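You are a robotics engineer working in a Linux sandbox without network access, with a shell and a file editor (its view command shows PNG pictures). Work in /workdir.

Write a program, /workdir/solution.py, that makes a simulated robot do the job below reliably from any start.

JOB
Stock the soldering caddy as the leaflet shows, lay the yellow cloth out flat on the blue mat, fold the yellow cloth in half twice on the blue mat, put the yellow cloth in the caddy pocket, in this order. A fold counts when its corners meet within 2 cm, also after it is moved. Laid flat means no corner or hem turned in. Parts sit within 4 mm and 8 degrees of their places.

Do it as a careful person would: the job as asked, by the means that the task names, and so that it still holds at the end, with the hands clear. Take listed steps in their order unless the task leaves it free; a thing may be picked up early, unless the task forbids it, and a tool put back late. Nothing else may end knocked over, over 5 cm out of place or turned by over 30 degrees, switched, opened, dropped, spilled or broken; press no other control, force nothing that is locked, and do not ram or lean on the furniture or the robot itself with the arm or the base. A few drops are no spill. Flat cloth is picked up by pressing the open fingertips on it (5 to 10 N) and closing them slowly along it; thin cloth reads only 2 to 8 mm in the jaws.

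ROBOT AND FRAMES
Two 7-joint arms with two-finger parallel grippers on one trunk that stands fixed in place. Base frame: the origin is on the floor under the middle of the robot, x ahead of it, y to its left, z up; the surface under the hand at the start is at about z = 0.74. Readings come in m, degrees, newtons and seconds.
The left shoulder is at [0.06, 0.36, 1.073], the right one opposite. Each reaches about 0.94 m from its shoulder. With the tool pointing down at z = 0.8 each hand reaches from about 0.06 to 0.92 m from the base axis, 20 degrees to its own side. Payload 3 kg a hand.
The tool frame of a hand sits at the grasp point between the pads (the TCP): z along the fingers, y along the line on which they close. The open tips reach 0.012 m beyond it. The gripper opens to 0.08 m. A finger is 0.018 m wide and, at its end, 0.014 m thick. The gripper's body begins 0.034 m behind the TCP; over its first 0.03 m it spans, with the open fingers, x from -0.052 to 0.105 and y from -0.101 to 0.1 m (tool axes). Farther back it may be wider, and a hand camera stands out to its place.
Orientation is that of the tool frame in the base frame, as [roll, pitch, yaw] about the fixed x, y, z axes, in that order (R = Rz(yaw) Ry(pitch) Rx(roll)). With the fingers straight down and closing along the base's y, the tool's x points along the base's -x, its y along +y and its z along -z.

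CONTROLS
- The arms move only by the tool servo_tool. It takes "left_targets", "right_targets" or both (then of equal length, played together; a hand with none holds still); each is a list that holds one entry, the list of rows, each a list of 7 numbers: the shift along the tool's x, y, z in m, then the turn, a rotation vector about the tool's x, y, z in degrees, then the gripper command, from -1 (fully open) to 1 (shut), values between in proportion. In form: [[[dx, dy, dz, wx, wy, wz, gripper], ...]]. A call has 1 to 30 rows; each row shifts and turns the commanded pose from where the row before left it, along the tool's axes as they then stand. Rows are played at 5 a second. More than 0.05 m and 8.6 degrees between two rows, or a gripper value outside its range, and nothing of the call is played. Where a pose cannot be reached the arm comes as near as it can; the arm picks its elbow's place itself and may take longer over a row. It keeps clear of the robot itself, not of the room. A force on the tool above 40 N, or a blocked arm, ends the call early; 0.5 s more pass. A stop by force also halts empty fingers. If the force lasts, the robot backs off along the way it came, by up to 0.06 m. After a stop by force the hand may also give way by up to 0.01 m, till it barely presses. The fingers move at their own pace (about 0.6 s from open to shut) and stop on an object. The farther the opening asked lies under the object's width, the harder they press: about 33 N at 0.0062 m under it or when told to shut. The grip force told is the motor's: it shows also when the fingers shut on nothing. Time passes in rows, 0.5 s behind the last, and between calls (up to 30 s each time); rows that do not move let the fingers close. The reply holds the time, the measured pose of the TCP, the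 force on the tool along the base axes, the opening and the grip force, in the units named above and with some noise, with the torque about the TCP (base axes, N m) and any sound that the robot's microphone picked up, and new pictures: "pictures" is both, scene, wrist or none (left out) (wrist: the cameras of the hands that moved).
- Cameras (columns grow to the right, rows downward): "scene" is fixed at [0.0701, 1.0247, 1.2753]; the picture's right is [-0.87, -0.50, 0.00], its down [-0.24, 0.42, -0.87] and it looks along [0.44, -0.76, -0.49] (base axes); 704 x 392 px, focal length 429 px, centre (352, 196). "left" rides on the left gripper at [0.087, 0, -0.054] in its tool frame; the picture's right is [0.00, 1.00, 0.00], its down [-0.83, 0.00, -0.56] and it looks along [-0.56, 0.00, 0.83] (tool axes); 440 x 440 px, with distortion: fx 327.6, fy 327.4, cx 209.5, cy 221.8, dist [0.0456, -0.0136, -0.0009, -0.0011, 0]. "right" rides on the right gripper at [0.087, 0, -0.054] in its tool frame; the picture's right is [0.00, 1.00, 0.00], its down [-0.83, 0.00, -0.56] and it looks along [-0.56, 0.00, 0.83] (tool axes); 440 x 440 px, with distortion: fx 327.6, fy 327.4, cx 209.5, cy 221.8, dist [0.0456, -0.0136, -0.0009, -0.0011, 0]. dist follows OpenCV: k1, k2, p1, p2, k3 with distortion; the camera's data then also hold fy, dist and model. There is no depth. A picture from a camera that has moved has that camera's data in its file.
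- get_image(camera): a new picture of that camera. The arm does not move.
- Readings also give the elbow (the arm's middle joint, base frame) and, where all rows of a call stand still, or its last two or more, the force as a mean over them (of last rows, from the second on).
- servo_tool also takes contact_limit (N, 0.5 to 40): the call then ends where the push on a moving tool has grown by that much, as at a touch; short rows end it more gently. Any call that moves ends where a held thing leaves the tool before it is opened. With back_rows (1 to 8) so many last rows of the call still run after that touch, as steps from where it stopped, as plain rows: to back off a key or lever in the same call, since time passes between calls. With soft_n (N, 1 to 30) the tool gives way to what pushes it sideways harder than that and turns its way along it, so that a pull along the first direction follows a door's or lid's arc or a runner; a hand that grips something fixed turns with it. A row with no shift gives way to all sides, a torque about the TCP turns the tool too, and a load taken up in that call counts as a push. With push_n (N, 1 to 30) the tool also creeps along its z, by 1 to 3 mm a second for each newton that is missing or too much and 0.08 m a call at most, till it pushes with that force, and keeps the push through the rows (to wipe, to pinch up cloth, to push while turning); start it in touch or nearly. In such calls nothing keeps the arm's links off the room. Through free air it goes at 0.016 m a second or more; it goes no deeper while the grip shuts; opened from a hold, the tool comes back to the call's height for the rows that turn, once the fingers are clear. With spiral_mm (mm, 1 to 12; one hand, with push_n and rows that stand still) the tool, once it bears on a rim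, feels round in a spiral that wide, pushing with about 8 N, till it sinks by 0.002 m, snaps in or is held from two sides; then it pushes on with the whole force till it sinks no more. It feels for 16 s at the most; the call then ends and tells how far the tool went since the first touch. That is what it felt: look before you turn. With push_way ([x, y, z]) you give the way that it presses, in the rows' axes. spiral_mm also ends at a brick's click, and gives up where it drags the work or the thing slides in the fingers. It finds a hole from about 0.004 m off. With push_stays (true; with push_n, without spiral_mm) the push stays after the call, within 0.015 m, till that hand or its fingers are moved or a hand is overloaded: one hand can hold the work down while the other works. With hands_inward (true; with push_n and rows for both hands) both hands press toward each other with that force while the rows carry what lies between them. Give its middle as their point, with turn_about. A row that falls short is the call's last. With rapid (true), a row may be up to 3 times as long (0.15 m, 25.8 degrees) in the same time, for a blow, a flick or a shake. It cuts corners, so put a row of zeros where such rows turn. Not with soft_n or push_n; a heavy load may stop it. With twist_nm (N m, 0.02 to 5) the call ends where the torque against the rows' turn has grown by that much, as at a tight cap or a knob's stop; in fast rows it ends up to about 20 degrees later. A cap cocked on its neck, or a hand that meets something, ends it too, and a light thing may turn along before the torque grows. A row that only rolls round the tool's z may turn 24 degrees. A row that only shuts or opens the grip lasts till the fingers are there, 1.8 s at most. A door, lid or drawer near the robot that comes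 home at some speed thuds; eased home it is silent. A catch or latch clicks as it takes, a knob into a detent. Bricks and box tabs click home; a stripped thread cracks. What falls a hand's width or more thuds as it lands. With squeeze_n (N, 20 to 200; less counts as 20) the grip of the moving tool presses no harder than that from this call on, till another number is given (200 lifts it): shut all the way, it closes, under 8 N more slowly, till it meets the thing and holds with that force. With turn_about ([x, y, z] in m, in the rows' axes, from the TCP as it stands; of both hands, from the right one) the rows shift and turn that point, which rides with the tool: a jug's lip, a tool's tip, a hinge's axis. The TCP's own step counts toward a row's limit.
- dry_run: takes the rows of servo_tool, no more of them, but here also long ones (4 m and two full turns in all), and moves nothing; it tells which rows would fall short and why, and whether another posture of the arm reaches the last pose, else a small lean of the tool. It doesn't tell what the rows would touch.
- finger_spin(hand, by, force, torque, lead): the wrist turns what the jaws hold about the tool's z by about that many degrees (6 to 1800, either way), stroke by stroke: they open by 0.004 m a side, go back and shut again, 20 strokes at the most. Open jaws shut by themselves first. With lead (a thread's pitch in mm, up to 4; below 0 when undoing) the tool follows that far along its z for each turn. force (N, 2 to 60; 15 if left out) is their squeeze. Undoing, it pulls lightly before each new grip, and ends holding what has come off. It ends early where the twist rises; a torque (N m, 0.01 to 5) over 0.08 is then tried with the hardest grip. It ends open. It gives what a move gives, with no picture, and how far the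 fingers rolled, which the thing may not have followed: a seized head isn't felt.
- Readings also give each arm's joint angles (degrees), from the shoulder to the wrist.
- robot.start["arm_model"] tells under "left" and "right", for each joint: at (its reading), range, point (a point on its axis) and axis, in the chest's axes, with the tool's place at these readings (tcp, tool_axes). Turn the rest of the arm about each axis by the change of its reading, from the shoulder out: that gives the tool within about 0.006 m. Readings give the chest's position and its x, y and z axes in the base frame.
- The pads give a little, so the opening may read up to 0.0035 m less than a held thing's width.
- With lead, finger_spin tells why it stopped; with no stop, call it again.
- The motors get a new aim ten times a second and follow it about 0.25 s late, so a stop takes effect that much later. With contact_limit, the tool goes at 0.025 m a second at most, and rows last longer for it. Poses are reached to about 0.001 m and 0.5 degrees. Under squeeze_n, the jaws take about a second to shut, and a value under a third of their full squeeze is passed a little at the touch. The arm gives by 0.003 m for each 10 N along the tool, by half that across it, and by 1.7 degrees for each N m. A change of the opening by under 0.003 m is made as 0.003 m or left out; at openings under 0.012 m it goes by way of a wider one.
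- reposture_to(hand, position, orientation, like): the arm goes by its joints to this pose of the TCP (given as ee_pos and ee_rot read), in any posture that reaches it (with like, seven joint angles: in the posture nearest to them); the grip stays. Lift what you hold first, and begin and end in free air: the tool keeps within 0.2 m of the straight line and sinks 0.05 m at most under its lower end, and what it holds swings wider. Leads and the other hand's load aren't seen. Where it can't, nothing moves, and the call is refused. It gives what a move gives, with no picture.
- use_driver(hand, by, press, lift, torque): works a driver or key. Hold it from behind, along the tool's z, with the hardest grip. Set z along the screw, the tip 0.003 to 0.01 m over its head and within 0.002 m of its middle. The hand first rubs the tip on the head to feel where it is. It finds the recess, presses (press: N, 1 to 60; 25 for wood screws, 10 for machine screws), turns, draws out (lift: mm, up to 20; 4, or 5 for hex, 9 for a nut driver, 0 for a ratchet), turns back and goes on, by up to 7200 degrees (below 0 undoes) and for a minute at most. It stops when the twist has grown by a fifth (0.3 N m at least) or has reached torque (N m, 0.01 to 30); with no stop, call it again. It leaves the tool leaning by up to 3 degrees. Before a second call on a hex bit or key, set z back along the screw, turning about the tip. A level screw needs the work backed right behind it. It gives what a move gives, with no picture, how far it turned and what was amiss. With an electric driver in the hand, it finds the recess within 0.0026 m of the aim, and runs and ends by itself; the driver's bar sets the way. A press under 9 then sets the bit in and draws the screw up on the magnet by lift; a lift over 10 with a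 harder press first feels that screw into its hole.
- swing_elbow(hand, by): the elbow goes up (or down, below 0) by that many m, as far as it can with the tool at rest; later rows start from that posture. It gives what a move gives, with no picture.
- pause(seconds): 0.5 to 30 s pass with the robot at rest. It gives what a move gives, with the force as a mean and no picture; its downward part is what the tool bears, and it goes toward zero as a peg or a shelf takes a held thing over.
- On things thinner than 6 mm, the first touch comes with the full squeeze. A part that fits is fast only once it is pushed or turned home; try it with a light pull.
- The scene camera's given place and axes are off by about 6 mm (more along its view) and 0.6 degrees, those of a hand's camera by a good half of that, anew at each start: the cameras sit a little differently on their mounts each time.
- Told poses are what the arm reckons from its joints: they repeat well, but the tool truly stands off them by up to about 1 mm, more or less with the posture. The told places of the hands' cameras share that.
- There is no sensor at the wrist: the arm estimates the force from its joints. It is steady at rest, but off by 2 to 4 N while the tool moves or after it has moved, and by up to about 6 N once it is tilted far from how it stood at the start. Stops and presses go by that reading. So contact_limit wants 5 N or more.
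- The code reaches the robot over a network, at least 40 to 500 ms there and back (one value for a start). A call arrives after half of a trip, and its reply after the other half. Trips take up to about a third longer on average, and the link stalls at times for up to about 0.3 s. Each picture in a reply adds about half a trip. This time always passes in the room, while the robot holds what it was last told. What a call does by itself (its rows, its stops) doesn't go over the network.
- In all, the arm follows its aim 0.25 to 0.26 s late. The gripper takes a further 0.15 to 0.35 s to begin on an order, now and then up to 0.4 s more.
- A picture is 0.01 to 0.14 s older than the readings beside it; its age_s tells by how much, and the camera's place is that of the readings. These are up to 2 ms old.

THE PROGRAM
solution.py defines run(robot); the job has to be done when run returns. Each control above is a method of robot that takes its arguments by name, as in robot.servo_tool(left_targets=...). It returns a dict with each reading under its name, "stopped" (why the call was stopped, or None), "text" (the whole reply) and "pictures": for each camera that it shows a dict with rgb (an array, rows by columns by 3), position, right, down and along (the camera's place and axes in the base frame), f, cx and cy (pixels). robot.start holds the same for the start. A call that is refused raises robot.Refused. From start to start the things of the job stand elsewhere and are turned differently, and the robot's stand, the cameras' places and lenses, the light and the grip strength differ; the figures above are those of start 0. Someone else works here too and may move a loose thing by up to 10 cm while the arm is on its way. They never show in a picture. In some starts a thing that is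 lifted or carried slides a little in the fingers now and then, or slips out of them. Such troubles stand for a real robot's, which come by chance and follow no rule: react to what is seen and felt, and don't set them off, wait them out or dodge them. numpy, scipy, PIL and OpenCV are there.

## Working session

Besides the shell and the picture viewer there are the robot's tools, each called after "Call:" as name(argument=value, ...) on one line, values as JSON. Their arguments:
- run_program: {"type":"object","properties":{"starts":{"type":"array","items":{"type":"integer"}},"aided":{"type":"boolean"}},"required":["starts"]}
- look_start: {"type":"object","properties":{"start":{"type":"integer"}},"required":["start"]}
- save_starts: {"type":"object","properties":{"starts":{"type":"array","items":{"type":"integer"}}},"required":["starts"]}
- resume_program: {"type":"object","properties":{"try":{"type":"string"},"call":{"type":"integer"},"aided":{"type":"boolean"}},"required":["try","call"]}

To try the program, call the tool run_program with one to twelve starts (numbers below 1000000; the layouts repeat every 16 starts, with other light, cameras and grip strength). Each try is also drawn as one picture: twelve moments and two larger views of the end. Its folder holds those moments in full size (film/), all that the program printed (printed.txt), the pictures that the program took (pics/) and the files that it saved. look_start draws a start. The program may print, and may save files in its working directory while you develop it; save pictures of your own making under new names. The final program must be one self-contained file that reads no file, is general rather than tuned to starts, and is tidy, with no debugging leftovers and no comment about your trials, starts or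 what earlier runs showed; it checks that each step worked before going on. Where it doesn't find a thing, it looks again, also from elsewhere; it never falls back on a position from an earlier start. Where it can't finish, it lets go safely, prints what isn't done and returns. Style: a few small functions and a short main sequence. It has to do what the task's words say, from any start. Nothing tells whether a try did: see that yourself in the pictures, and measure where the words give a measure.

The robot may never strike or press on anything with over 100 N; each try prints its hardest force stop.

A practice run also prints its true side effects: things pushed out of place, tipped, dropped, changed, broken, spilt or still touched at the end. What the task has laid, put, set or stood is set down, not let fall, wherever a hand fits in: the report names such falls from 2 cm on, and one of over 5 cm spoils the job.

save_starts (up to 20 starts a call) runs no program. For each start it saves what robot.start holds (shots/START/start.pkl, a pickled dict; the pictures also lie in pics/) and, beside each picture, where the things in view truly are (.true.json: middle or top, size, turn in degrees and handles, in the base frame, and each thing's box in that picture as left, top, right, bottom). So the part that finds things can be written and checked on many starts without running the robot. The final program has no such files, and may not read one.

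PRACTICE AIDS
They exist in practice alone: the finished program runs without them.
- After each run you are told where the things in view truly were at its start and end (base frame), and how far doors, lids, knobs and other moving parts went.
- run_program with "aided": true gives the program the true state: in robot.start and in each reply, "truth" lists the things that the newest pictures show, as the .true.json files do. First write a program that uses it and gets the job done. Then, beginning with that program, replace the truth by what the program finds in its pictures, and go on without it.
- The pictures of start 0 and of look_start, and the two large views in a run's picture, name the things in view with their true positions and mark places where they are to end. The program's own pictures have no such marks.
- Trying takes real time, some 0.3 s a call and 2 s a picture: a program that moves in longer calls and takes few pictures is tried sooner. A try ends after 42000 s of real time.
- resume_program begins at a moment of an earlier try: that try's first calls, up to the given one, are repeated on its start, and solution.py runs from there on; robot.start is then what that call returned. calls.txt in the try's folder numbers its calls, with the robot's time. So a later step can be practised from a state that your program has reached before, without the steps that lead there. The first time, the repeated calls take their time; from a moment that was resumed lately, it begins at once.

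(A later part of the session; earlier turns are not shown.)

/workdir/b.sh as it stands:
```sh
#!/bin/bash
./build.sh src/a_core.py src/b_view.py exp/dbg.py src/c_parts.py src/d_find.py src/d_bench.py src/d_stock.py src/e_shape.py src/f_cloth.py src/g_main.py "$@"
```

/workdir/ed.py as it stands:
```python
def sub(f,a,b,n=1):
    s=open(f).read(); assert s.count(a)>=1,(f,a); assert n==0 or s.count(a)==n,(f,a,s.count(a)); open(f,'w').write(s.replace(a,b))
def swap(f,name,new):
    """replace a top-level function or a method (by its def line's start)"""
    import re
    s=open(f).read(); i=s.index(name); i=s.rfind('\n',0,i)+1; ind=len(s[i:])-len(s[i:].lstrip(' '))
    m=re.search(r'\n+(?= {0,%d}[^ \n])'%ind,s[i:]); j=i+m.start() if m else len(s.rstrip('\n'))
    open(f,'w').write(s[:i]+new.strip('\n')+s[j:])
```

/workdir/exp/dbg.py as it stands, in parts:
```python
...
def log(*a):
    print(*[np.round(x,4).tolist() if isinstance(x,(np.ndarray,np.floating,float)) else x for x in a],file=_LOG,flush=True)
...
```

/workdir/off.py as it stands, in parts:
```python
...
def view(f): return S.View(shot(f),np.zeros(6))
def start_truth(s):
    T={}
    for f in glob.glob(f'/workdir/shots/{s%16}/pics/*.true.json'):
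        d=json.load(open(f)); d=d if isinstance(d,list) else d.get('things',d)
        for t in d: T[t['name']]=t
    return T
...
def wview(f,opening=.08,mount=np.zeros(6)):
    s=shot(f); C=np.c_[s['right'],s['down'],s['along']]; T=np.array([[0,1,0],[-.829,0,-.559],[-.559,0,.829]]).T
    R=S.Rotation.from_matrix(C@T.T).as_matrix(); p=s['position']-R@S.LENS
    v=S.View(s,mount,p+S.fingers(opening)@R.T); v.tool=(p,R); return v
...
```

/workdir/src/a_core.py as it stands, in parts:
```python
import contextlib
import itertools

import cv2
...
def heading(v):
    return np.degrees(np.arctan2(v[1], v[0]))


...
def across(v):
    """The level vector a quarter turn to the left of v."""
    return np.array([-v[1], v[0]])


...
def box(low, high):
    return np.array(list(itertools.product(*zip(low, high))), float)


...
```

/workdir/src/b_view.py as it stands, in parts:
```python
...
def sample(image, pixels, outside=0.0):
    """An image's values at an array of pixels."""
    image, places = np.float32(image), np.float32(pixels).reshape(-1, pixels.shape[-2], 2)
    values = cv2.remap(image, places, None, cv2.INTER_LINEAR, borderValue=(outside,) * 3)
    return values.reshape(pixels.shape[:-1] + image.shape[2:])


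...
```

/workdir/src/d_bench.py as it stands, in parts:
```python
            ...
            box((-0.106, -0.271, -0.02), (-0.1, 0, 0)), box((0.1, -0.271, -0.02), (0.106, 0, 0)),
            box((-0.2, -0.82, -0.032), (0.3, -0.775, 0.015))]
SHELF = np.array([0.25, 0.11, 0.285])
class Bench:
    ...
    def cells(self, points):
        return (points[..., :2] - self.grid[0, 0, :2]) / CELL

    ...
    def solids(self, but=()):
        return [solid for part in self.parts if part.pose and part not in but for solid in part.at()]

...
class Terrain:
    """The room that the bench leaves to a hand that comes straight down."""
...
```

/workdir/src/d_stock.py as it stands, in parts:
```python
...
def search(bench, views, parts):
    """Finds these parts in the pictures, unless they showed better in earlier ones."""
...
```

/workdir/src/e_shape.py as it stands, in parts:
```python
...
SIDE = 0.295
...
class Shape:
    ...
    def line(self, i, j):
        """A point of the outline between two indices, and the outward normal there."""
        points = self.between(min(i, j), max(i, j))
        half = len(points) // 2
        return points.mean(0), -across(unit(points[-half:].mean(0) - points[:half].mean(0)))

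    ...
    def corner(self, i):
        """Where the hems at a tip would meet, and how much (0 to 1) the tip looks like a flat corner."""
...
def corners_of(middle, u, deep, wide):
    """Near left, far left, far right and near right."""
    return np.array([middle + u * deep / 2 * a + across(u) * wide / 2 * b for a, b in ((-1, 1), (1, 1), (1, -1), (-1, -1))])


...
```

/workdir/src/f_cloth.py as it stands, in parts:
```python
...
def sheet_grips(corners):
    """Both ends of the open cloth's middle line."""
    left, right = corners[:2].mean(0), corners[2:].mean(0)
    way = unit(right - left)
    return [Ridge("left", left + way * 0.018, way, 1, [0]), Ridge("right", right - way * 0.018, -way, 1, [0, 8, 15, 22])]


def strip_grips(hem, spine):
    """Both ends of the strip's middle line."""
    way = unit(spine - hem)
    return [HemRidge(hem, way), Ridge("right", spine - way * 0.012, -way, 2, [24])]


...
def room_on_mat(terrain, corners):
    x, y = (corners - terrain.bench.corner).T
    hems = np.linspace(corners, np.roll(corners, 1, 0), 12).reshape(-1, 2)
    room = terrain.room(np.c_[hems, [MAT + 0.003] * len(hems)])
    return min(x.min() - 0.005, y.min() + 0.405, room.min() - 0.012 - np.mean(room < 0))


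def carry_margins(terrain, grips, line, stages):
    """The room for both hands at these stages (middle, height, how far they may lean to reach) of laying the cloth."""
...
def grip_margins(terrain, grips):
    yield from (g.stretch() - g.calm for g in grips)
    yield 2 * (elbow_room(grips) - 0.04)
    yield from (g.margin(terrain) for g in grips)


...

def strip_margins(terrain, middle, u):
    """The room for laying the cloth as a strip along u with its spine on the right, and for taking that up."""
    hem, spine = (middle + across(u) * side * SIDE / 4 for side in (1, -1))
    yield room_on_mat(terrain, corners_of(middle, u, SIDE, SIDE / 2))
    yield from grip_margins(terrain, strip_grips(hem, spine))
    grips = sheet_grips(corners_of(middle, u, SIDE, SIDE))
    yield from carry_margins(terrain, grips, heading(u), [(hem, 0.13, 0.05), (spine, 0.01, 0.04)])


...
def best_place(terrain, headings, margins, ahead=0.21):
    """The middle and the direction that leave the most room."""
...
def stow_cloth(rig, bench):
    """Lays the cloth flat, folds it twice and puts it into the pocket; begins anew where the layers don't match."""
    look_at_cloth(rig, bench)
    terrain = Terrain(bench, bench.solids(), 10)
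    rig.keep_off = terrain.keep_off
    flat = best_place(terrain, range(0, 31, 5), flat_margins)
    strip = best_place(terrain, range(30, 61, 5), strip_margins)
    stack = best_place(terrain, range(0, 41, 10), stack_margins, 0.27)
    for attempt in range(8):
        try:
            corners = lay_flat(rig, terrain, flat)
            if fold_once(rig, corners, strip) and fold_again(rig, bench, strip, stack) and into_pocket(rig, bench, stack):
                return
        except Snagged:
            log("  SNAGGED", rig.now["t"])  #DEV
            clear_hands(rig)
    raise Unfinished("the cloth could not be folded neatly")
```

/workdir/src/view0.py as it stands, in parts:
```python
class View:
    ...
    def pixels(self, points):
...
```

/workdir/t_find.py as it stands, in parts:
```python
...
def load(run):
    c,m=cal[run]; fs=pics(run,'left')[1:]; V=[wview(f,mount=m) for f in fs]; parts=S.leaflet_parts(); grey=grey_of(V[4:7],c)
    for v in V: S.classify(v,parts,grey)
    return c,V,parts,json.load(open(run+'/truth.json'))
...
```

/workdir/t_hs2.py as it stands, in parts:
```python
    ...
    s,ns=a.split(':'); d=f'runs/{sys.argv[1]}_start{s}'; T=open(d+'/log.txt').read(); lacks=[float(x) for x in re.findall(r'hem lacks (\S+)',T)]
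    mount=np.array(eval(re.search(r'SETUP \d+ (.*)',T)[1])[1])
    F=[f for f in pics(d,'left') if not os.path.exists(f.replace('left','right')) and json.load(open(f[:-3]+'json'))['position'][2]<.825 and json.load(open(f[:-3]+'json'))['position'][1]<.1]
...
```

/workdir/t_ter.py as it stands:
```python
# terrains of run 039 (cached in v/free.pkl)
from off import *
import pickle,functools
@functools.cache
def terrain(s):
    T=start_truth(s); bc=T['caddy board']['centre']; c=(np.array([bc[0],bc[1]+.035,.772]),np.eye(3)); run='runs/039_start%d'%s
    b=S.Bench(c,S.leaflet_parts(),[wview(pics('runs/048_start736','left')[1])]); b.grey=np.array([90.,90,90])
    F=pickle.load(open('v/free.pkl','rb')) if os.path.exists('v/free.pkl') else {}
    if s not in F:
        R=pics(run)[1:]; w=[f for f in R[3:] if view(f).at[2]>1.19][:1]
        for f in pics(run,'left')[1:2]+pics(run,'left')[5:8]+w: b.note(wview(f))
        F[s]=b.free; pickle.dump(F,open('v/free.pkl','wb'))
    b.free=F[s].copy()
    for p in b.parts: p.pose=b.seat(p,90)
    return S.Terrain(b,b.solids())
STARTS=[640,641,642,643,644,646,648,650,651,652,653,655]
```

```bash
cd /workdir && sed -i 's/range(30, 61, 5), strip_margins/range(35, 51, 5), strip_margins/' src/f_cloth.py && ./b.sh exp/watch.py exp/e29.py && cat > t_place.py <<'E'
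from t_ter import *
S.log=lambda *a: print('  ',a[1].round(3),round(a[2]),int(a[3].min()*1000),np.argsort(a[3])[:2].tolist(),end='')
ims=[]
for s in STARTS:
    t0=terrain(s); b=t0.bench
    ter=S.Terrain(b,b.solids(),10); print(s%16,b.corner.round(2),end='')
    a=S.best_place(ter,range(0,31,5),S.flat_margins); r=S.best_place(ter,range(35,51,5),S.strip_margins); k=S.best_place(ter,range(0,41,10),S.stack_margins,.27); print()
    im=cv2.applyColorMap(np.uint8(np.clip((ter.heights-.74)*2000,0,255)),cv2.COLORMAP_JET)
    for p,col,w in ((a,(255,255,255),(1,1)),(r,(0,255,0),(1,.5)),(k,(0,255,255),(.5,.5))): cv2.polylines(im,[np.int32(b.cells(S.corners_of(*p,S.SIDE*w[0],S.SIDE*w[1]))[:,::-1])],True,col)
    im=im[::-1,::-1][20:340,330:].copy(); cv2.putText(im,str(s%16),(5,300),0,.8,(255,255,255),2); ims.append(im)
cv2.imwrite('v/m.png',np.vstack([np.hstack(ims[i:i+4]) for i in (0,4,8)]))
E
python3 t_place.py 2>&1 | grep -v Warn
```

```text
2090 solution.py
0 [ 0.4  -0.08]   [ 0.195 -0.2  ] 13 11 [0, 9]   [ 0.15  -0.175] 53 -3 [0, 11]   [ 0.21 -0.22] 20 44 [3, 5]
1 [0.35 0.02]   [ 0.185 -0.21 ] 12 5 [0, 9]   [ 0.17 -0.21] 53 17 [0, 14]   [ 0.19 -0.2 ] 20 44 [3, 5]
2 [0.35 0.07]   [ 0.26  -0.205] 5 40 [0, 9]   [ 0.205 -0.21 ] 43 40 [0, 11]   [ 0.27 -0.18] 20 44 [3, 14]
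3 [ 0.3  -0.08]   [ 0.205 -0.205] 13 17 [0, 2]   [ 0.2  -0.19] 50 17 [0, 11]   [ 0.23 -0.22] 20 44 [3, 5]
4 [ 0.25 -0.03]   [ 0.22 -0.21] 23 0 [9, 0]   [ 0.245 -0.225] 48 21 [0, 14]   [ 0.24 -0.23] 40 44 [3, 5]
6 [ 0.35 -0.13]   [ 0.19 -0.2 ] 10 14 [0, 9]   [ 0.155 -0.175] 53 -3 [11, 0]   [ 0.23 -0.18] 20 44 [3, 14]
8 [ 0.25 -0.03]   [ 0.22 -0.21] 23 2 [0, 2]   [ 0.25  -0.225] 35 -4 [11, 14]   [ 0.23 -0.22] 30 44 [3, 9]
10 [ 0.3  -0.13]   [ 0.235 -0.205] 13 23 [0, 5]   [ 0.185 -0.18 ] 53 5 [0, 11]   [ 0.27 -0.18] 20 44 [3, 14]
11 [ 0.35 -0.03]   [ 0.23  -0.205] 8 33 [0, 9]   [ 0.18  -0.205] 53 27 [0, 11]   [ 0.27 -0.2 ] 20 44 [3, 5]
12 [ 0.3  -0.08]   [ 0.2  -0.21] 15 14 [0, 5]   [ 0.195 -0.19 ] 50 17 [0, 11]   [ 0.25 -0.22] 30 44 [3, 5]
13 [ 0.35 -0.08]   [ 0.2   -0.195] 5 25 [0, 9]   [ 0.165 -0.19 ] 53 12 [0, 11]   [ 0.27 -0.22] 20 44 [3, 5]
15 [ 0.25 -0.08]   [ 0.26 -0.2 ] 13 22 [2, 5]   [ 0.24 -0.2 ] 53 25 [0, 11]   [ 0.35 -0.22] 20 44 [3, 5]
```

View /workdir/v/m.png

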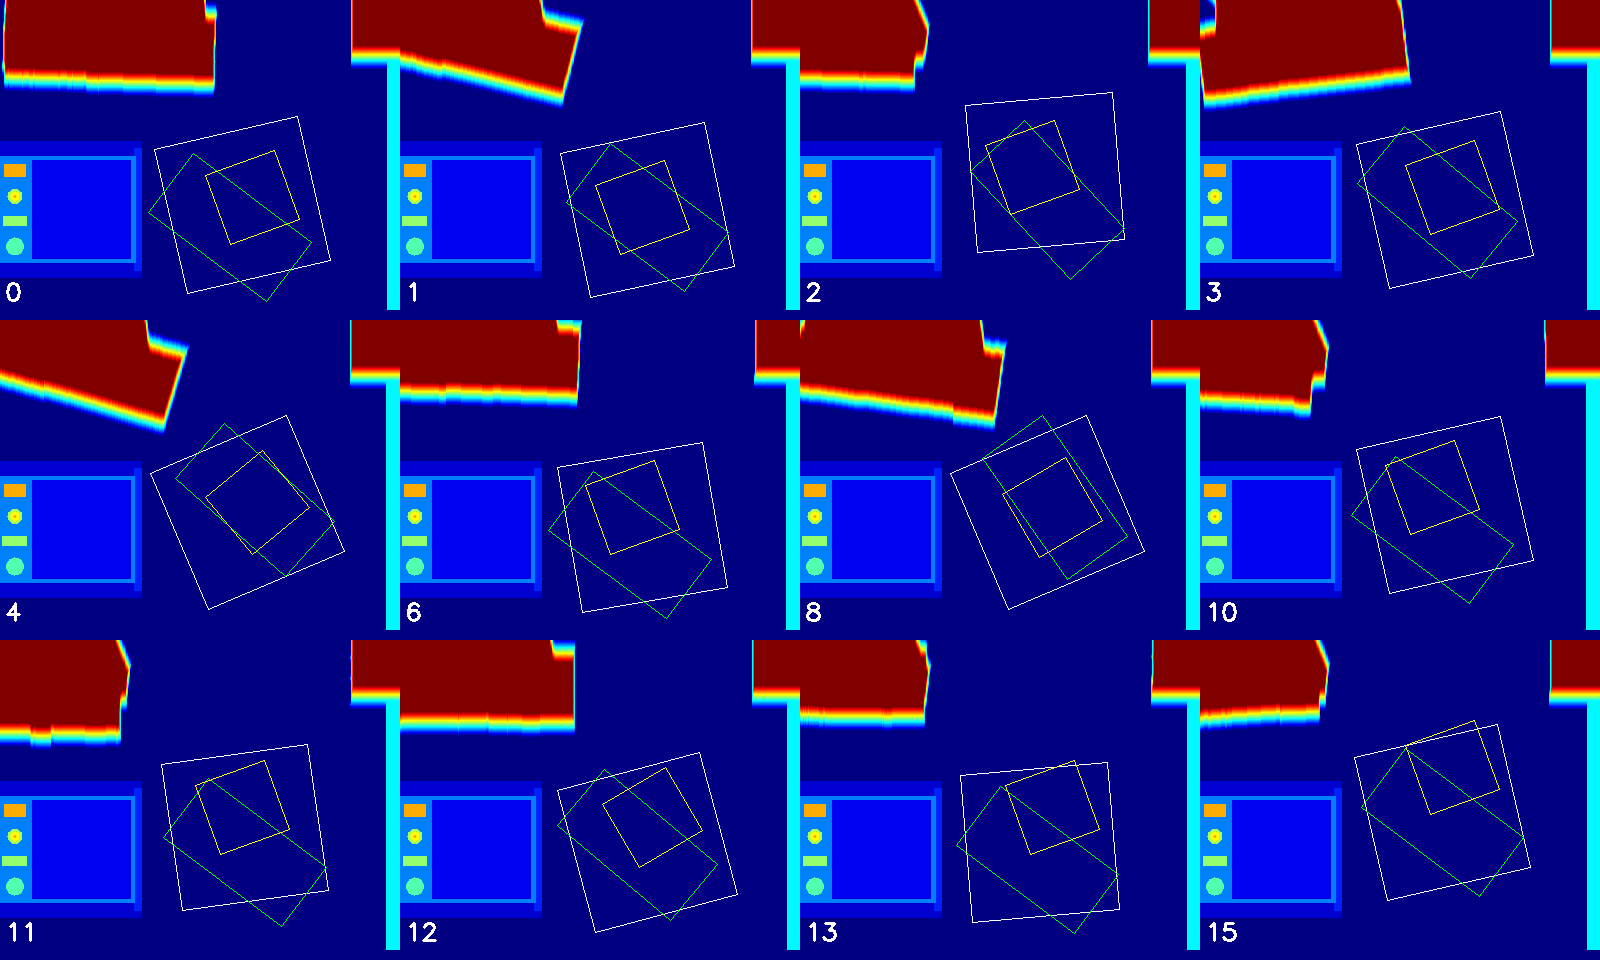

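```bash
cd /workdir && sed -i 's/range(35, 51, 5), strip_margins/range(35, 56, 5), strip_margins/' src/f_cloth.py && ./b.sh exp/watch.py exp/e29.py && for s in 648 644 641; do timeout 500 python3 t_smoke3.py $s 2>&1 | tail -12 | grep -v "HEIGHTS\|gate" | cut -c1-420; grep "place" /tmp/off/log.txt | cut -c1-30; done
```

```text
2090 solution.py
  KEPT OFF [0.619, -0.1819, 0.7966] [-0.06, 0.0, 0.018]
  KEPT OFF [0.6295, -0.197, 0.782] [-0.065, 0.0, 0.0195]
  KEPT OFF [0.5779, -0.2007, 0.7949] [-0.01, 0.0, 0.003]
  KEPT OFF [0.5913, -0.2044, 0.7884] [-0.025, 0.0, 0.0075]
  KEPT OFF [0.6048, -0.208, 0.7818] [-0.035, 0.0, 0.0105]
  KEPT OFF [0.6182, -0.2117, 0.7753] [-0.045, 0.0, 0.0135]
  KEPT OFF [0.6316, -0.2154, 0.7687] [-0.055, 0.0, 0.0165]
  KEPT OFF [0.645, -0.2191, 0.7622] [-0.065, 0.0, 0.0195]
  place [0.22, -0.21] 23.0 [0.
  place [0.25, -0.225] 35.0 [0
  place [0.23, -0.22] 30.0 [0.
st done 6.0
UNFINISHED enough
644 154 414.8 {'look_at_cloth': [0, 48, 7], 'sweep': [1, 213, 6], 'spread': [34, 94, 7], 'corner_heights': [124, 365, 116], 'uncurl': [-2, 125, 105], 'pinch_up': [24, 78, 102], 'drape': [-6, 86, 4], 'take_stack': [46, 47, 102], 'lay_in_pocket': [3, 53, 5]}
  KEPT OFF [0.5947, -0.1568, 0.7966] [-0.02, 0.0, 0.006]
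  KEPT OFF [0.6084, -0.1691, 0.782] [-0.02, 0.0, 0.006]
  KEPT OFF [0.5984, -0.1736, 0.781] [-0.01, 0.0, 0.003]
  KEPT OFF [0.6084, -0.1781, 0.774] [-0.01, 0.0, 0.003]
  KEPT OFF [0.6184, -0.1826, 0.767] [-0.01, 0.0, 0.003]
  KEPT OFF [0.6284, -0.1872, 0.76] [-0.005, 0.0, 0.0015]
  place [0.22, -0.21] 23.0 [0.
  place [0.245, -0.225] 48.0 [
  place [0.24, -0.23] 40.0 [0.
st done 6.4
UNFINISHED enough
641 255 654.5 {'look_at_cloth': [43, 60, 4], 'sweep': [25, 312, 144], 'spread': [14, 142, 17], 'corner_heights': [168, 424, 129], 'uncurl': [8, 148, 53], 'pinch_up': [12, 78, 130], 'drape': [-6, 86, 4], 'take_stack': [64, 60, 118], 'lay_in_pocket': [3, 60, 34], 'fetch_back': [25, 136, 32]}
  KEPT OFF [0.4839, -0.3453, 0.7625] [-0.015, 0.0, 0.0045]
  KEPT OFF [0.4839, -0.3452, 0.7625] [-0.015, 0.0, 0.0045]
  place [0.185, -0.21] 12.0 [0
  place [0.17, -0.22] 55.0 [0.
  place [0.19, -0.2] 20.0 [0.0
```

```bash
cd /workdir && python3 - <<'E'
from ed import *
F='src/f_cloth.py'
swap(F,'def strip_margins(','''
def strip_margins(terrain, middle, u, flat):
    """The room for bringing the cloth from its flat place to a strip along u with its spine on the right, and for taking that up."""
    hem, spine = (middle + across(u) * side * SIDE / 4 for side in (1, -1))
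    yield room_on_mat(terrain, corners_of(middle, u, SIDE, SIDE / 2))
    yield 0.075 - heading(u) / 1000
    yield from grip_margins(terrain, strip_grips(hem, spine))
    stages = [(hem + (spine - hem) * s, height, 0.05) for s, height in ((0, 0.11), (0.35, 0.07), (0.7, 0.03), (0.86, 0.008), (1, 0.008))]
    yield from carry_margins(terrain, sheet_grips(corners_of(*flat, SIDE, SIDE)), heading(u), stages)
''')
sub(F,'best_place(terrain, range(35, 56, 5), strip_margins)','best_place(terrain, range(35, 66, 5), functools.partial(strip_margins, flat=flat))')
sub('src/a_core.py','import itertools\n','import functools\nimport itertools\n')
sub('t_place.py','range(35,51,5),S.strip_margins','range(35,66,5),functools.partial(S.strip_margins,flat=a)')
E
./b.sh exp/watch.py exp/e29.py && python3 t_place.py 2>&1 | grep -v Warn; for s in 648 644 641; do timeout 500 python3 t_smoke3.py $s 2>&1 | tail -8 | grep -v "HEIGHTS\|gate" | cut -c1-420; done
```

```text
2092 solution.py
0 [ 0.4  -0.08]   [ 0.195 -0.2  ] 13 11 [0, 9]   [ 0.155 -0.195] 62 13 [1, 27]   [ 0.21 -0.22] 20 44 [3, 5]
1 [0.35 0.02]   [ 0.185 -0.21 ] 12 5 [0, 9]   [ 0.165 -0.2  ] 57 18 [0, 1]   [ 0.19 -0.2 ] 20 44 [3, 5]
2 [0.35 0.07]   [ 0.26  -0.205] 5 40 [0, 9]   [ 0.21  -0.195] 32 40 [27, 0]   [ 0.27 -0.18] 20 44 [3, 14]
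3 [ 0.3  -0.08]   [ 0.205 -0.205] 13 17 [0, 2]   [ 0.215 -0.205] 57 18 [1, 31]   [ 0.23 -0.22] 20 44 [3, 5]
4 [ 0.25 -0.03]   [ 0.22 -0.21] 23 0 [9, 0]   [ 0.27 -0.24] 43 -8 [8, 15]   [ 0.24 -0.23] 40 44 [3, 5]
6 [ 0.35 -0.13]   [ 0.19 -0.2 ] 10 14 [0, 9]   [ 0.155 -0.195] 62 13 [1, 27]   [ 0.23 -0.18] 20 44 [3, 14]
8 [ 0.25 -0.03]   [ 0.22 -0.21] 23 2 [0, 2]   [ 0.21 -0.24] 65 -12 [26, 31]   [ 0.23 -0.22] 30 44 [3, 9]
10 [ 0.3  -0.13]   [ 0.235 -0.205] 13 23 [0, 5]   [ 0.19 -0.2 ] 60 15 [1, 27]   [ 0.27 -0.18] 20 44 [3, 14]
11 [ 0.35 -0.03]   [ 0.23  -0.205] 8 33 [0, 9]   [ 0.185 -0.195] 47 25 [0, 27]   [ 0.27 -0.2 ] 20 44 [3, 5]
12 [ 0.3  -0.08]   [ 0.2  -0.21] 15 14 [0, 5]   [ 0.215 -0.205] 57 18 [1, 31]   [ 0.25 -0.22] 30 44 [3, 5]
13 [ 0.35 -0.08]   [ 0.2   -0.195] 5 25 [0, 9]   [ 0.17 -0.2 ] 55 19 [8, 27]   [ 0.27 -0.22] 20 44 [3, 5]
15 [ 0.25 -0.08]   [ 0.26 -0.2 ] 13 22 [2, 5]   [ 0.27 -0.2 ] 55 19 [8, 27]   [ 0.35 -0.22] 20 44 [3, 5]
  KEPT OFF [0.4253, -0.4077, 0.7845] [-0.02, 0.0, 0.006]
  KEPT OFF [0.4164, -0.4105, 0.7835] [-0.025, 0.0, 0.0075]
  KEPT OFF [0.4275, -0.4134, 0.7765] [-0.05, 0.0, 0.015]
  KEPT OFF [0.4387, -0.4162, 0.7695] [-0.07, 0.0, 0.021]
  KEPT OFF [0.4498, -0.4191, 0.7625] [-0.095, 0.0, 0.0285]
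st done 6.0
UNFINISHED enough
644 154 415.2 {'look_at_cloth': [0, 48, 7], 'sweep': [1, 213, 6], 'spread': [34, 94, 7], 'corner_heights': [124, 365, 116], 'uncurl': [-2, 125, 105], 'pinch_up': [24, 78, 77], 'drape': [-6, 86, 4], 'take_stack': [46, 47, 102], 'lay_in_pocket': [3, 53, 5]}
  KEPT OFF [0.6278, -0.1808, 0.797] [-0.005, 0.0, 0.0015]
UNFINISHED enough
641 255 654.1 {'look_at_cloth': [48, 60, 4], 'sweep': [25, 312, 144], 'spread': [14, 142, 17], 'corner_heights': [168, 424, 129], 'uncurl': [8, 148, 53], 'pinch_up': [12, 78, 136], 'drape': [2, 86, 5], 'take_stack': [64, 60, 118], 'lay_in_pocket': [3, 60, 34], 'fetch_back': [25, 136, 32]}
```

```bash
cd /workdir && python3 - <<'E'
from off import *
for L in range(16):
    T=start_truth(L); bc=T['caddy board']['centre']; cy=bc[1]+.035; out=[]
    for n,t in T.items():
        if 'centre' in t and t['centre'][1]<cy-.6 and n!='yellow cloth':
            s=t.get('size',[0,0,0]); out.append((round(t['centre'][1]-cy+max(s[:2])/2,3),n[:14],round(t['centre'][0]-bc[0],2),round(t['centre'][2]+s[2]/2-.74,3)))
    print(L,np.round(bc[:2],2),sorted(out)[::-1][:3])
E
```

```text
0 [0.58 0.17] []
1 [0.54 0.27] []
2 [0.54 0.32] []
3 [0.48 0.17] []
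4 [0.44 0.22] []
5 [0.48 0.17] []
6 [0.54 0.12] []
7 [0.48 0.17] []
8 [0.44 0.22] []
9 [0.48 0.17] []
10 [0.48 0.12] []
11 [0.54 0.22] []
12 [0.48 0.17] []
13 [0.54 0.17] []
14 [0.48 0.17] []
15 [0.44 0.17] []
```

```bash
cd /workdir && cat > t_x.py <<'E'
from off import *
import json,re
ims=[]
for d in sorted(glob.glob('runs/048_*')):
    c=np.array(eval(re.search(r'SETUP \d+ (.*)',open(d+'/log.txt').read())[1])[0])
    fs=[f for f in sorted(glob.glob(d+'/pics/*_right.json')) if json.load(open(f))['position'][2]>1.19]
    v=view(fs[0].replace('.json','.png'))
    X,Y=np.meshgrid(np.arange(.4,-.25,-.0025),np.arange(-.2,-1.0,-.0025),indexing='ij'); P=np.stack([X+c[0],Y+c[1],0*X+.74],-1)
    im=np.uint8(S.sample(v.rgb,v.pixels(P)))[:,:,::-1].copy(); cv2.line(im,(230,0),(230,259),(0,0,255)); cv2.putText(im,str(int(d[-3:])%16),(5,250),0,.7,(255,255,255),2); ims.append(im)
cv2.imwrite('v/m.png',np.vstack([np.hstack(ims[i:i+4]) for i in (0,4,8)]))
E
python3 t_x.py
```

```text
(no output)
```

View /workdir/v/m.png

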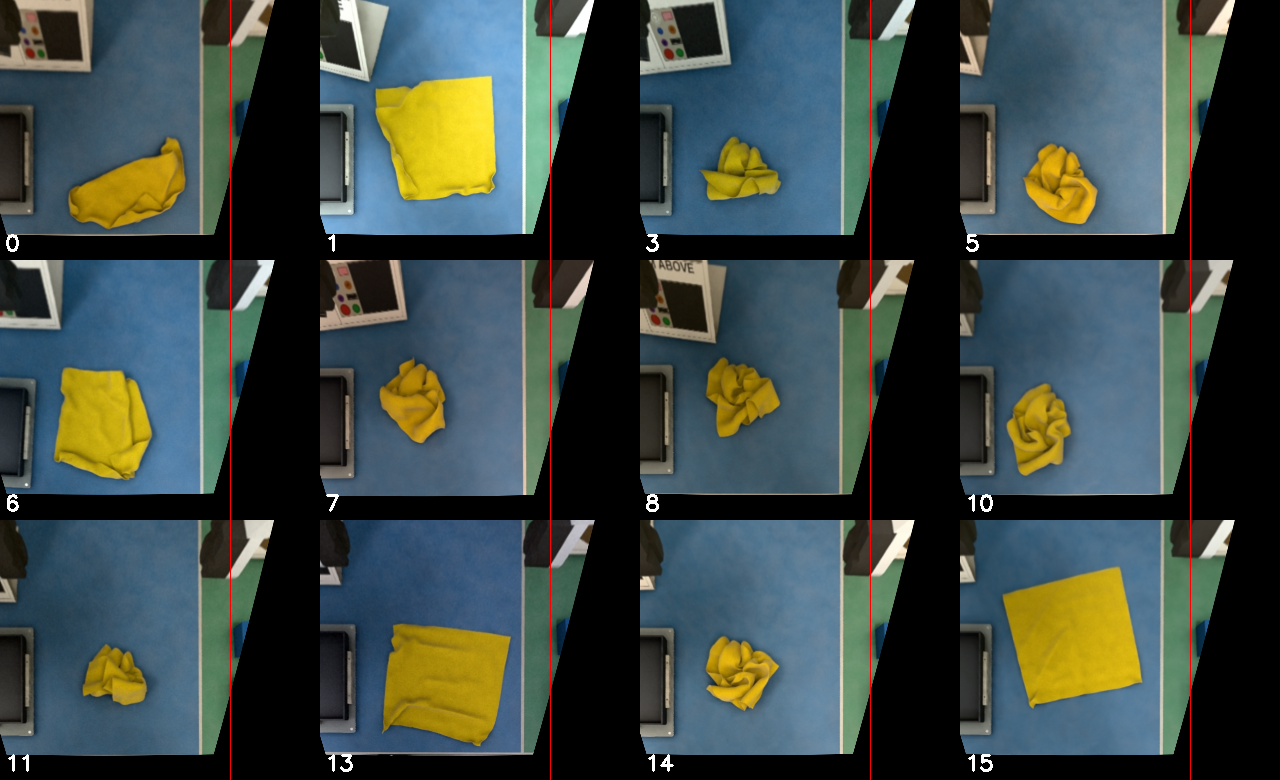

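```bash
cd /workdir && python3 - <<'E'
from ed import *
sub('src/d_bench.py','box((-0.2, -0.82, -0.032), (0.3, -0.775, 0.015))]','box((0.025, -0.82, -0.032), (0.3, -0.775, 0.015)), box((-0.2, -0.82, -0.032), (0.3, -0.797, 0.015))]')
E
./b.sh exp/watch.py exp/e29.py && python3 t_place.py 2>&1 | grep -v Warn; for s in 648 644; do timeout 500 python3 t_smoke3.py $s 2>&1 | tail -8 | grep -v "HEIGHTS\|gate" | cut -c1-420; done
```

```text
2092 solution.py
0 [ 0.4  -0.08]   [ 0.195 -0.2  ] 13 11 [0, 9]   [ 0.155 -0.195] 62 13 [1, 27]   [ 0.21 -0.22] 20 44 [3, 5]
1 [0.35 0.02]   [ 0.185 -0.21 ] 12 5 [0, 9]   [ 0.17  -0.215] 55 18 [8, 0]   [ 0.19 -0.2 ] 20 44 [3, 9]
2 [0.35 0.07]   [ 0.26  -0.205] 5 40 [0, 9]   [ 0.21  -0.195] 32 40 [27, 0]   [ 0.27 -0.18] 20 44 [3, 14]
3 [ 0.3  -0.08]   [ 0.205 -0.205] 13 17 [0, 2]   [ 0.215 -0.21 ] 57 18 [1, 27]   [ 0.23 -0.22] 20 44 [3, 5]
4 [ 0.25 -0.03]   [ 0.22 -0.21] 23 0 [9, 0]   [ 0.26 -0.24] 52 0 [8, 0]   [ 0.24 -0.23] 40 44 [3, 5]
6 [ 0.35 -0.13]   [ 0.19 -0.2 ] 10 14 [0, 9]   [ 0.155 -0.195] 62 13 [1, 27]   [ 0.23 -0.18] 20 44 [3, 14]
8 [ 0.25 -0.03]   [ 0.22 -0.21] 23 2 [0, 2]   [ 0.22 -0.23] 65 -4 [30, 31]   [ 0.23 -0.22] 30 44 [3, 9]
10 [ 0.3  -0.13]   [ 0.235 -0.205] 13 23 [0, 5]   [ 0.19 -0.2 ] 60 15 [1, 27]   [ 0.27 -0.18] 20 44 [3, 14]
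11 [ 0.35 -0.03]   [ 0.23  -0.205] 8 33 [0, 9]   [ 0.185 -0.195] 47 25 [0, 27]   [ 0.27 -0.2 ] 20 44 [3, 5]
12 [ 0.3  -0.08]   [ 0.2  -0.21] 15 14 [0, 5]   [ 0.215 -0.21 ] 57 18 [1, 30]   [ 0.25 -0.22] 30 44 [3, 5]
13 [ 0.35 -0.08]   [ 0.2   -0.195] 5 25 [0, 9]   [ 0.17 -0.2 ] 55 19 [8, 27]   [ 0.27 -0.22] 20 44 [3, 5]
15 [ 0.25 -0.08]   [ 0.26 -0.2 ] 13 22 [2, 5]   [ 0.27 -0.2 ] 55 19 [8, 27]   [ 0.35 -0.22] 20 44 [3, 5]
  KEPT OFF [0.4598, -0.4091, 0.7625] [-0.015, 0.0, 0.0045]
  KEPT OFF [0.6025, -0.1651, 0.7966] [-0.02, 0.0, 0.006]
  KEPT OFF [0.6171, -0.1764, 0.782] [-0.02, 0.0, 0.006]
  KEPT OFF [0.6074, -0.1806, 0.7811] [-0.005, 0.0, 0.0015]
  KEPT OFF [0.6177, -0.1847, 0.7743] [-0.005, 0.0, 0.0015]
  KEPT OFF [0.6383, -0.193, 0.7605] [-0.005, 0.0, 0.0015]
```

```bash
cd /workdir && ls && wc -l src/*.py solution.py && cat exp/e29.py && cat exp/watch.py
```

```text
__pycache__
b.sh
build.sh
ds.pkl
ed.py
exp
fake.py
flat.pkl
keep001.pkl
keep002.pkl
keep003.pkl
keep004.pkl
keep005.pkl
keep006.pkl
keep007.pkl
keep008.pkl
keep009.pkl
keep010.pkl
keep011.pkl
keep012.pkl
keep013.pkl
keep014.pkl
keep015.pkl
keep016.pkl
keep017.pkl
keep018.pkl
keep019.pkl
keep020.pkl
keep021.pkl
keep022.pkl
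keep023.pkl
keep024.pkl
keep025.pkl
keep026.pkl
keep027.pkl
keep028.pkl
keep029.pkl
keep030.pkl
keep031.pkl
keep032.pkl
keep033.pkl
keep034.pkl
keep035.pkl
keep036.pkl
lc.sh
ld.py
lg.sh
log.txt
lr.sh
m.py
mp.py
off.py
pics
pk.py
runs
seq.py
shots
solution.py
src
start0
t_at.py
t_box.py
t_caddy0.py
t_cal.py
t_cls.py
t_col.py
t_conv.py
t_corner.py
t_dbg.py
t_dry.py
t_dry2.py
t_ds.py
t_dsf.py
t_dsv.py
t_ear.py
t_far.py
t_find.py
t_flat.py
t_flat2.py
t_flat3.py
t_flaw.py
t_fold.py
t_force.py
t_gap.py
t_gate.py
t_hem.py
t_hov.py
t_hs.py
t_hs2.py
t_lip.py
t_loop.py
t_low.py
t_once.py
t_once2.py
t_ops.py
t_pairs.py
t_peek.py
t_pic.py
t_pin.py
t_place.py
t_plan.py
t_plan2.py
t_plan3.py
t_pocket.py
t_pocket2.py
t_prof.py
t_rel.py
t_res.py
t_res2.py
t_seq.py
t_shear.py
t_shear2.py
t_side.py
t_smoke.py
t_smoke2.py
t_smoke3.py
t_ter.py
t_top.py
t_track.py
t_track2.py
t_trail.py
t_train.py
t_train2.py
t_unc.py
t_why.py
t_x.py
t_zoom.py
top.py
tp.py
v
   309 src/a_core.py
   309 src/a_core_048.py
   116 src/b_view.py
    52 src/b_view_old.py
    31 src/c_bench.py
    31 src/c_bench_old.py
   100 src/c_parts.py
    96 src/core0.py
    94 src/d_bench.py
   148 src/d_find.py
   148 src/d_find_047.py
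   378 src/d_stock.py
   358 src/d_stock_047.py
   365 src/d_stock_048.py
   285 src/e_cloth.py
   152 src/e_shape.py
    77 src/e_shape_028.py
    93 src/e_shape_033.py
   120 src/e_shape_038.py
   127 src/e_shape_047.py
   661 src/f_cloth.py
   256 src/f_cloth_021.py
   317 src/f_cloth_024.py
   356 src/f_cloth_028.py
   368 src/f_cloth_033.py
   474 src/f_cloth_038.py
   528 src/f_cloth_039.py
   560 src/f_cloth_040.py
   592 src/f_cloth_043.py
   571 src/f_cloth_044.py
   588 src/f_cloth_047.py
   629 src/f_cloth_048.py
    21 src/g_main.py
    34 src/view0.py
  2092 solution.py
 11436 total
PICS='none'; T_END=2000; WALL=3300; STOCK=0; RELAYS=[4]
_rng=np.random.default_rng(START); _come=come_over
def come_over(rig,grips):
    ok=_come(rig,grips)
    if isinstance(grips[0],Spine): keep('spine',rig.view('left'),LAST[0],None,None)
    return ok
LAST=[0]
def into_pocket(rig,bench,place):
    fails=0; middle,u=place
    while True:
        shape=LAST[0]=look_at_cloth(rig,bench,middle,.005); gaps('TWICE')
        if shape.mismatch(u,SIDE/2,SIDE/2)>.016 or fails>3: return False
        peek(rig,bench,shape,u)
        opt=dict(bite=float(_rng.choice([.021,.027,.033])),clear=float(_rng.choice([-.0015,.0005,.003]))); log('TAKE',opt['bite'],opt['clear'],'t',rig.now['t'])
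        grips=take_stack(rig,shape.corners(u),**opt)
        if not grips: fails+=1; continue
        keep('held',rig.view('left'),shape,None,None); gaps('stack')
        if RELAYS[0]:
            RELAYS[0]-=1; carry,line,hem,way=Carry(rig,grips),nearest(heading(-u)+90,80,180),middle+u*SIDE/4,-u
            carry.lift(shape.middle,hem+way*(SECOND_FOLD[0][0]-.003),SECOND_FOLD[0][1]+.008,line)
            stages=[(hem+way*a,h,line,t) for a,h,t in SECOND_FOLD]; carry.move(stages[:3],.12); carry.move(stages[3:],.08); carry.let_go(way,False,.045); log('RELAID'); continue
        lay_in_pocket(rig,bench,grips,shape.middle)
        shape=look_at_cloth(rig,bench,bench.pocket,HOLE_FLOOR-MAT+.005); gaps('POCKET'); shape.mismatch(toward(0),SIDE/2,SIDE/2); log('  inside',abs(shape.ring-bench.pocket).max()); peek(rig,bench,shape,toward(0))
        if rig.now['t']>T_END-500: raise Unfinished('enough')
        return False
KEPT=[]; _WAS={}
import pickle as _pk
_look,_heights,_note=look_at_cloth,corner_heights,note_truth
def note_truth(reply):
    _note(reply)
    for t in reply.get('truth') or []:
        if t['name']!='yellow cloth' and 'centre' in t and WATCH[0]:
            c=np.array(t['centre']); d=norm(c-_WAS.setdefault(t['name'],c))
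            if d>.003: log('MOVED',t['name'],round(d*1000),'t',reply.get('t')); _WAS[t['name']]=c
WATCH=[0]
def keep(tag,view,shape,corners,pair):
    KEPT.append(0)
    _pk.dump(dict(tag=tag,shot=view.shot,at=view.at,R=view.R,fingers=view.fingers,ring=shape.ring,eye=shape.eye,middle=shape.middle,corners=corners,pair=pair,true=true() if 'yellow cloth' in TRUTH else None),open('keep%03d.pkl'%len(KEPT),'wb'))
def peek(rig,bench,shape,u):
    c=shape.corners(u); out=unit(c[1]-SHOULDER['right'][:2]); keep('top',rig.view('right'),shape,c,[1])
    rig.travel('right',*in_reach('right',*camera_at(above(c[1]-out*.05,.2),max(heading(out),20),22))); keep('peek',rig.view('right'),shape,c,[1]); log('PEEK',len(KEPT))
def corner_heights(rig,bench,shape,corners):
    h=_heights(rig,bench,shape,corners); t=true(); z=np.array([t[np.argmin(norm(t[:,:2]-c)),2]-MAT for c in corners])
    log('HEIGHTS',len(KEPT),(h*1000).round().astype(int),'true',(z*1000).round().astype(int),'t',rig.now['t']); return h
def look_at_cloth(rig,bench,middle=None,height=.002):
    if middle is None and (rig.now['t']>T_END or _time.time()-_T0>WALL): raise Unfinished('time')
    return _look(rig,bench,middle,height)
def run(robot):
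    import traceback
    rig=Rig(robot); note_truth(robot.start); bench=meet_bench(rig)
    log('SETUP',START,(bench.caddy[0].round(4).tolist(),rig.mount['left'].round(4).tolist(),rig.mount['right'].round(4).tolist()))
    if not STOCK:
        for p in bench.parts: p.pose=bench.seat(p,90)
    for step in (stock,stow_cloth)[not STOCK:]:
        WATCH[0]=step is stow_cloth
        try: step(rig,bench); print(step.__name__,'done',rig.now['t'])
        except Unfinished as why: print('UNFINISHED',why); clear_hands(rig)
        except Exception: log(traceback.format_exc()); print('CRASH',step.__name__); clear_hands(rig)
        say(rig,'END '+step.__name__)
```

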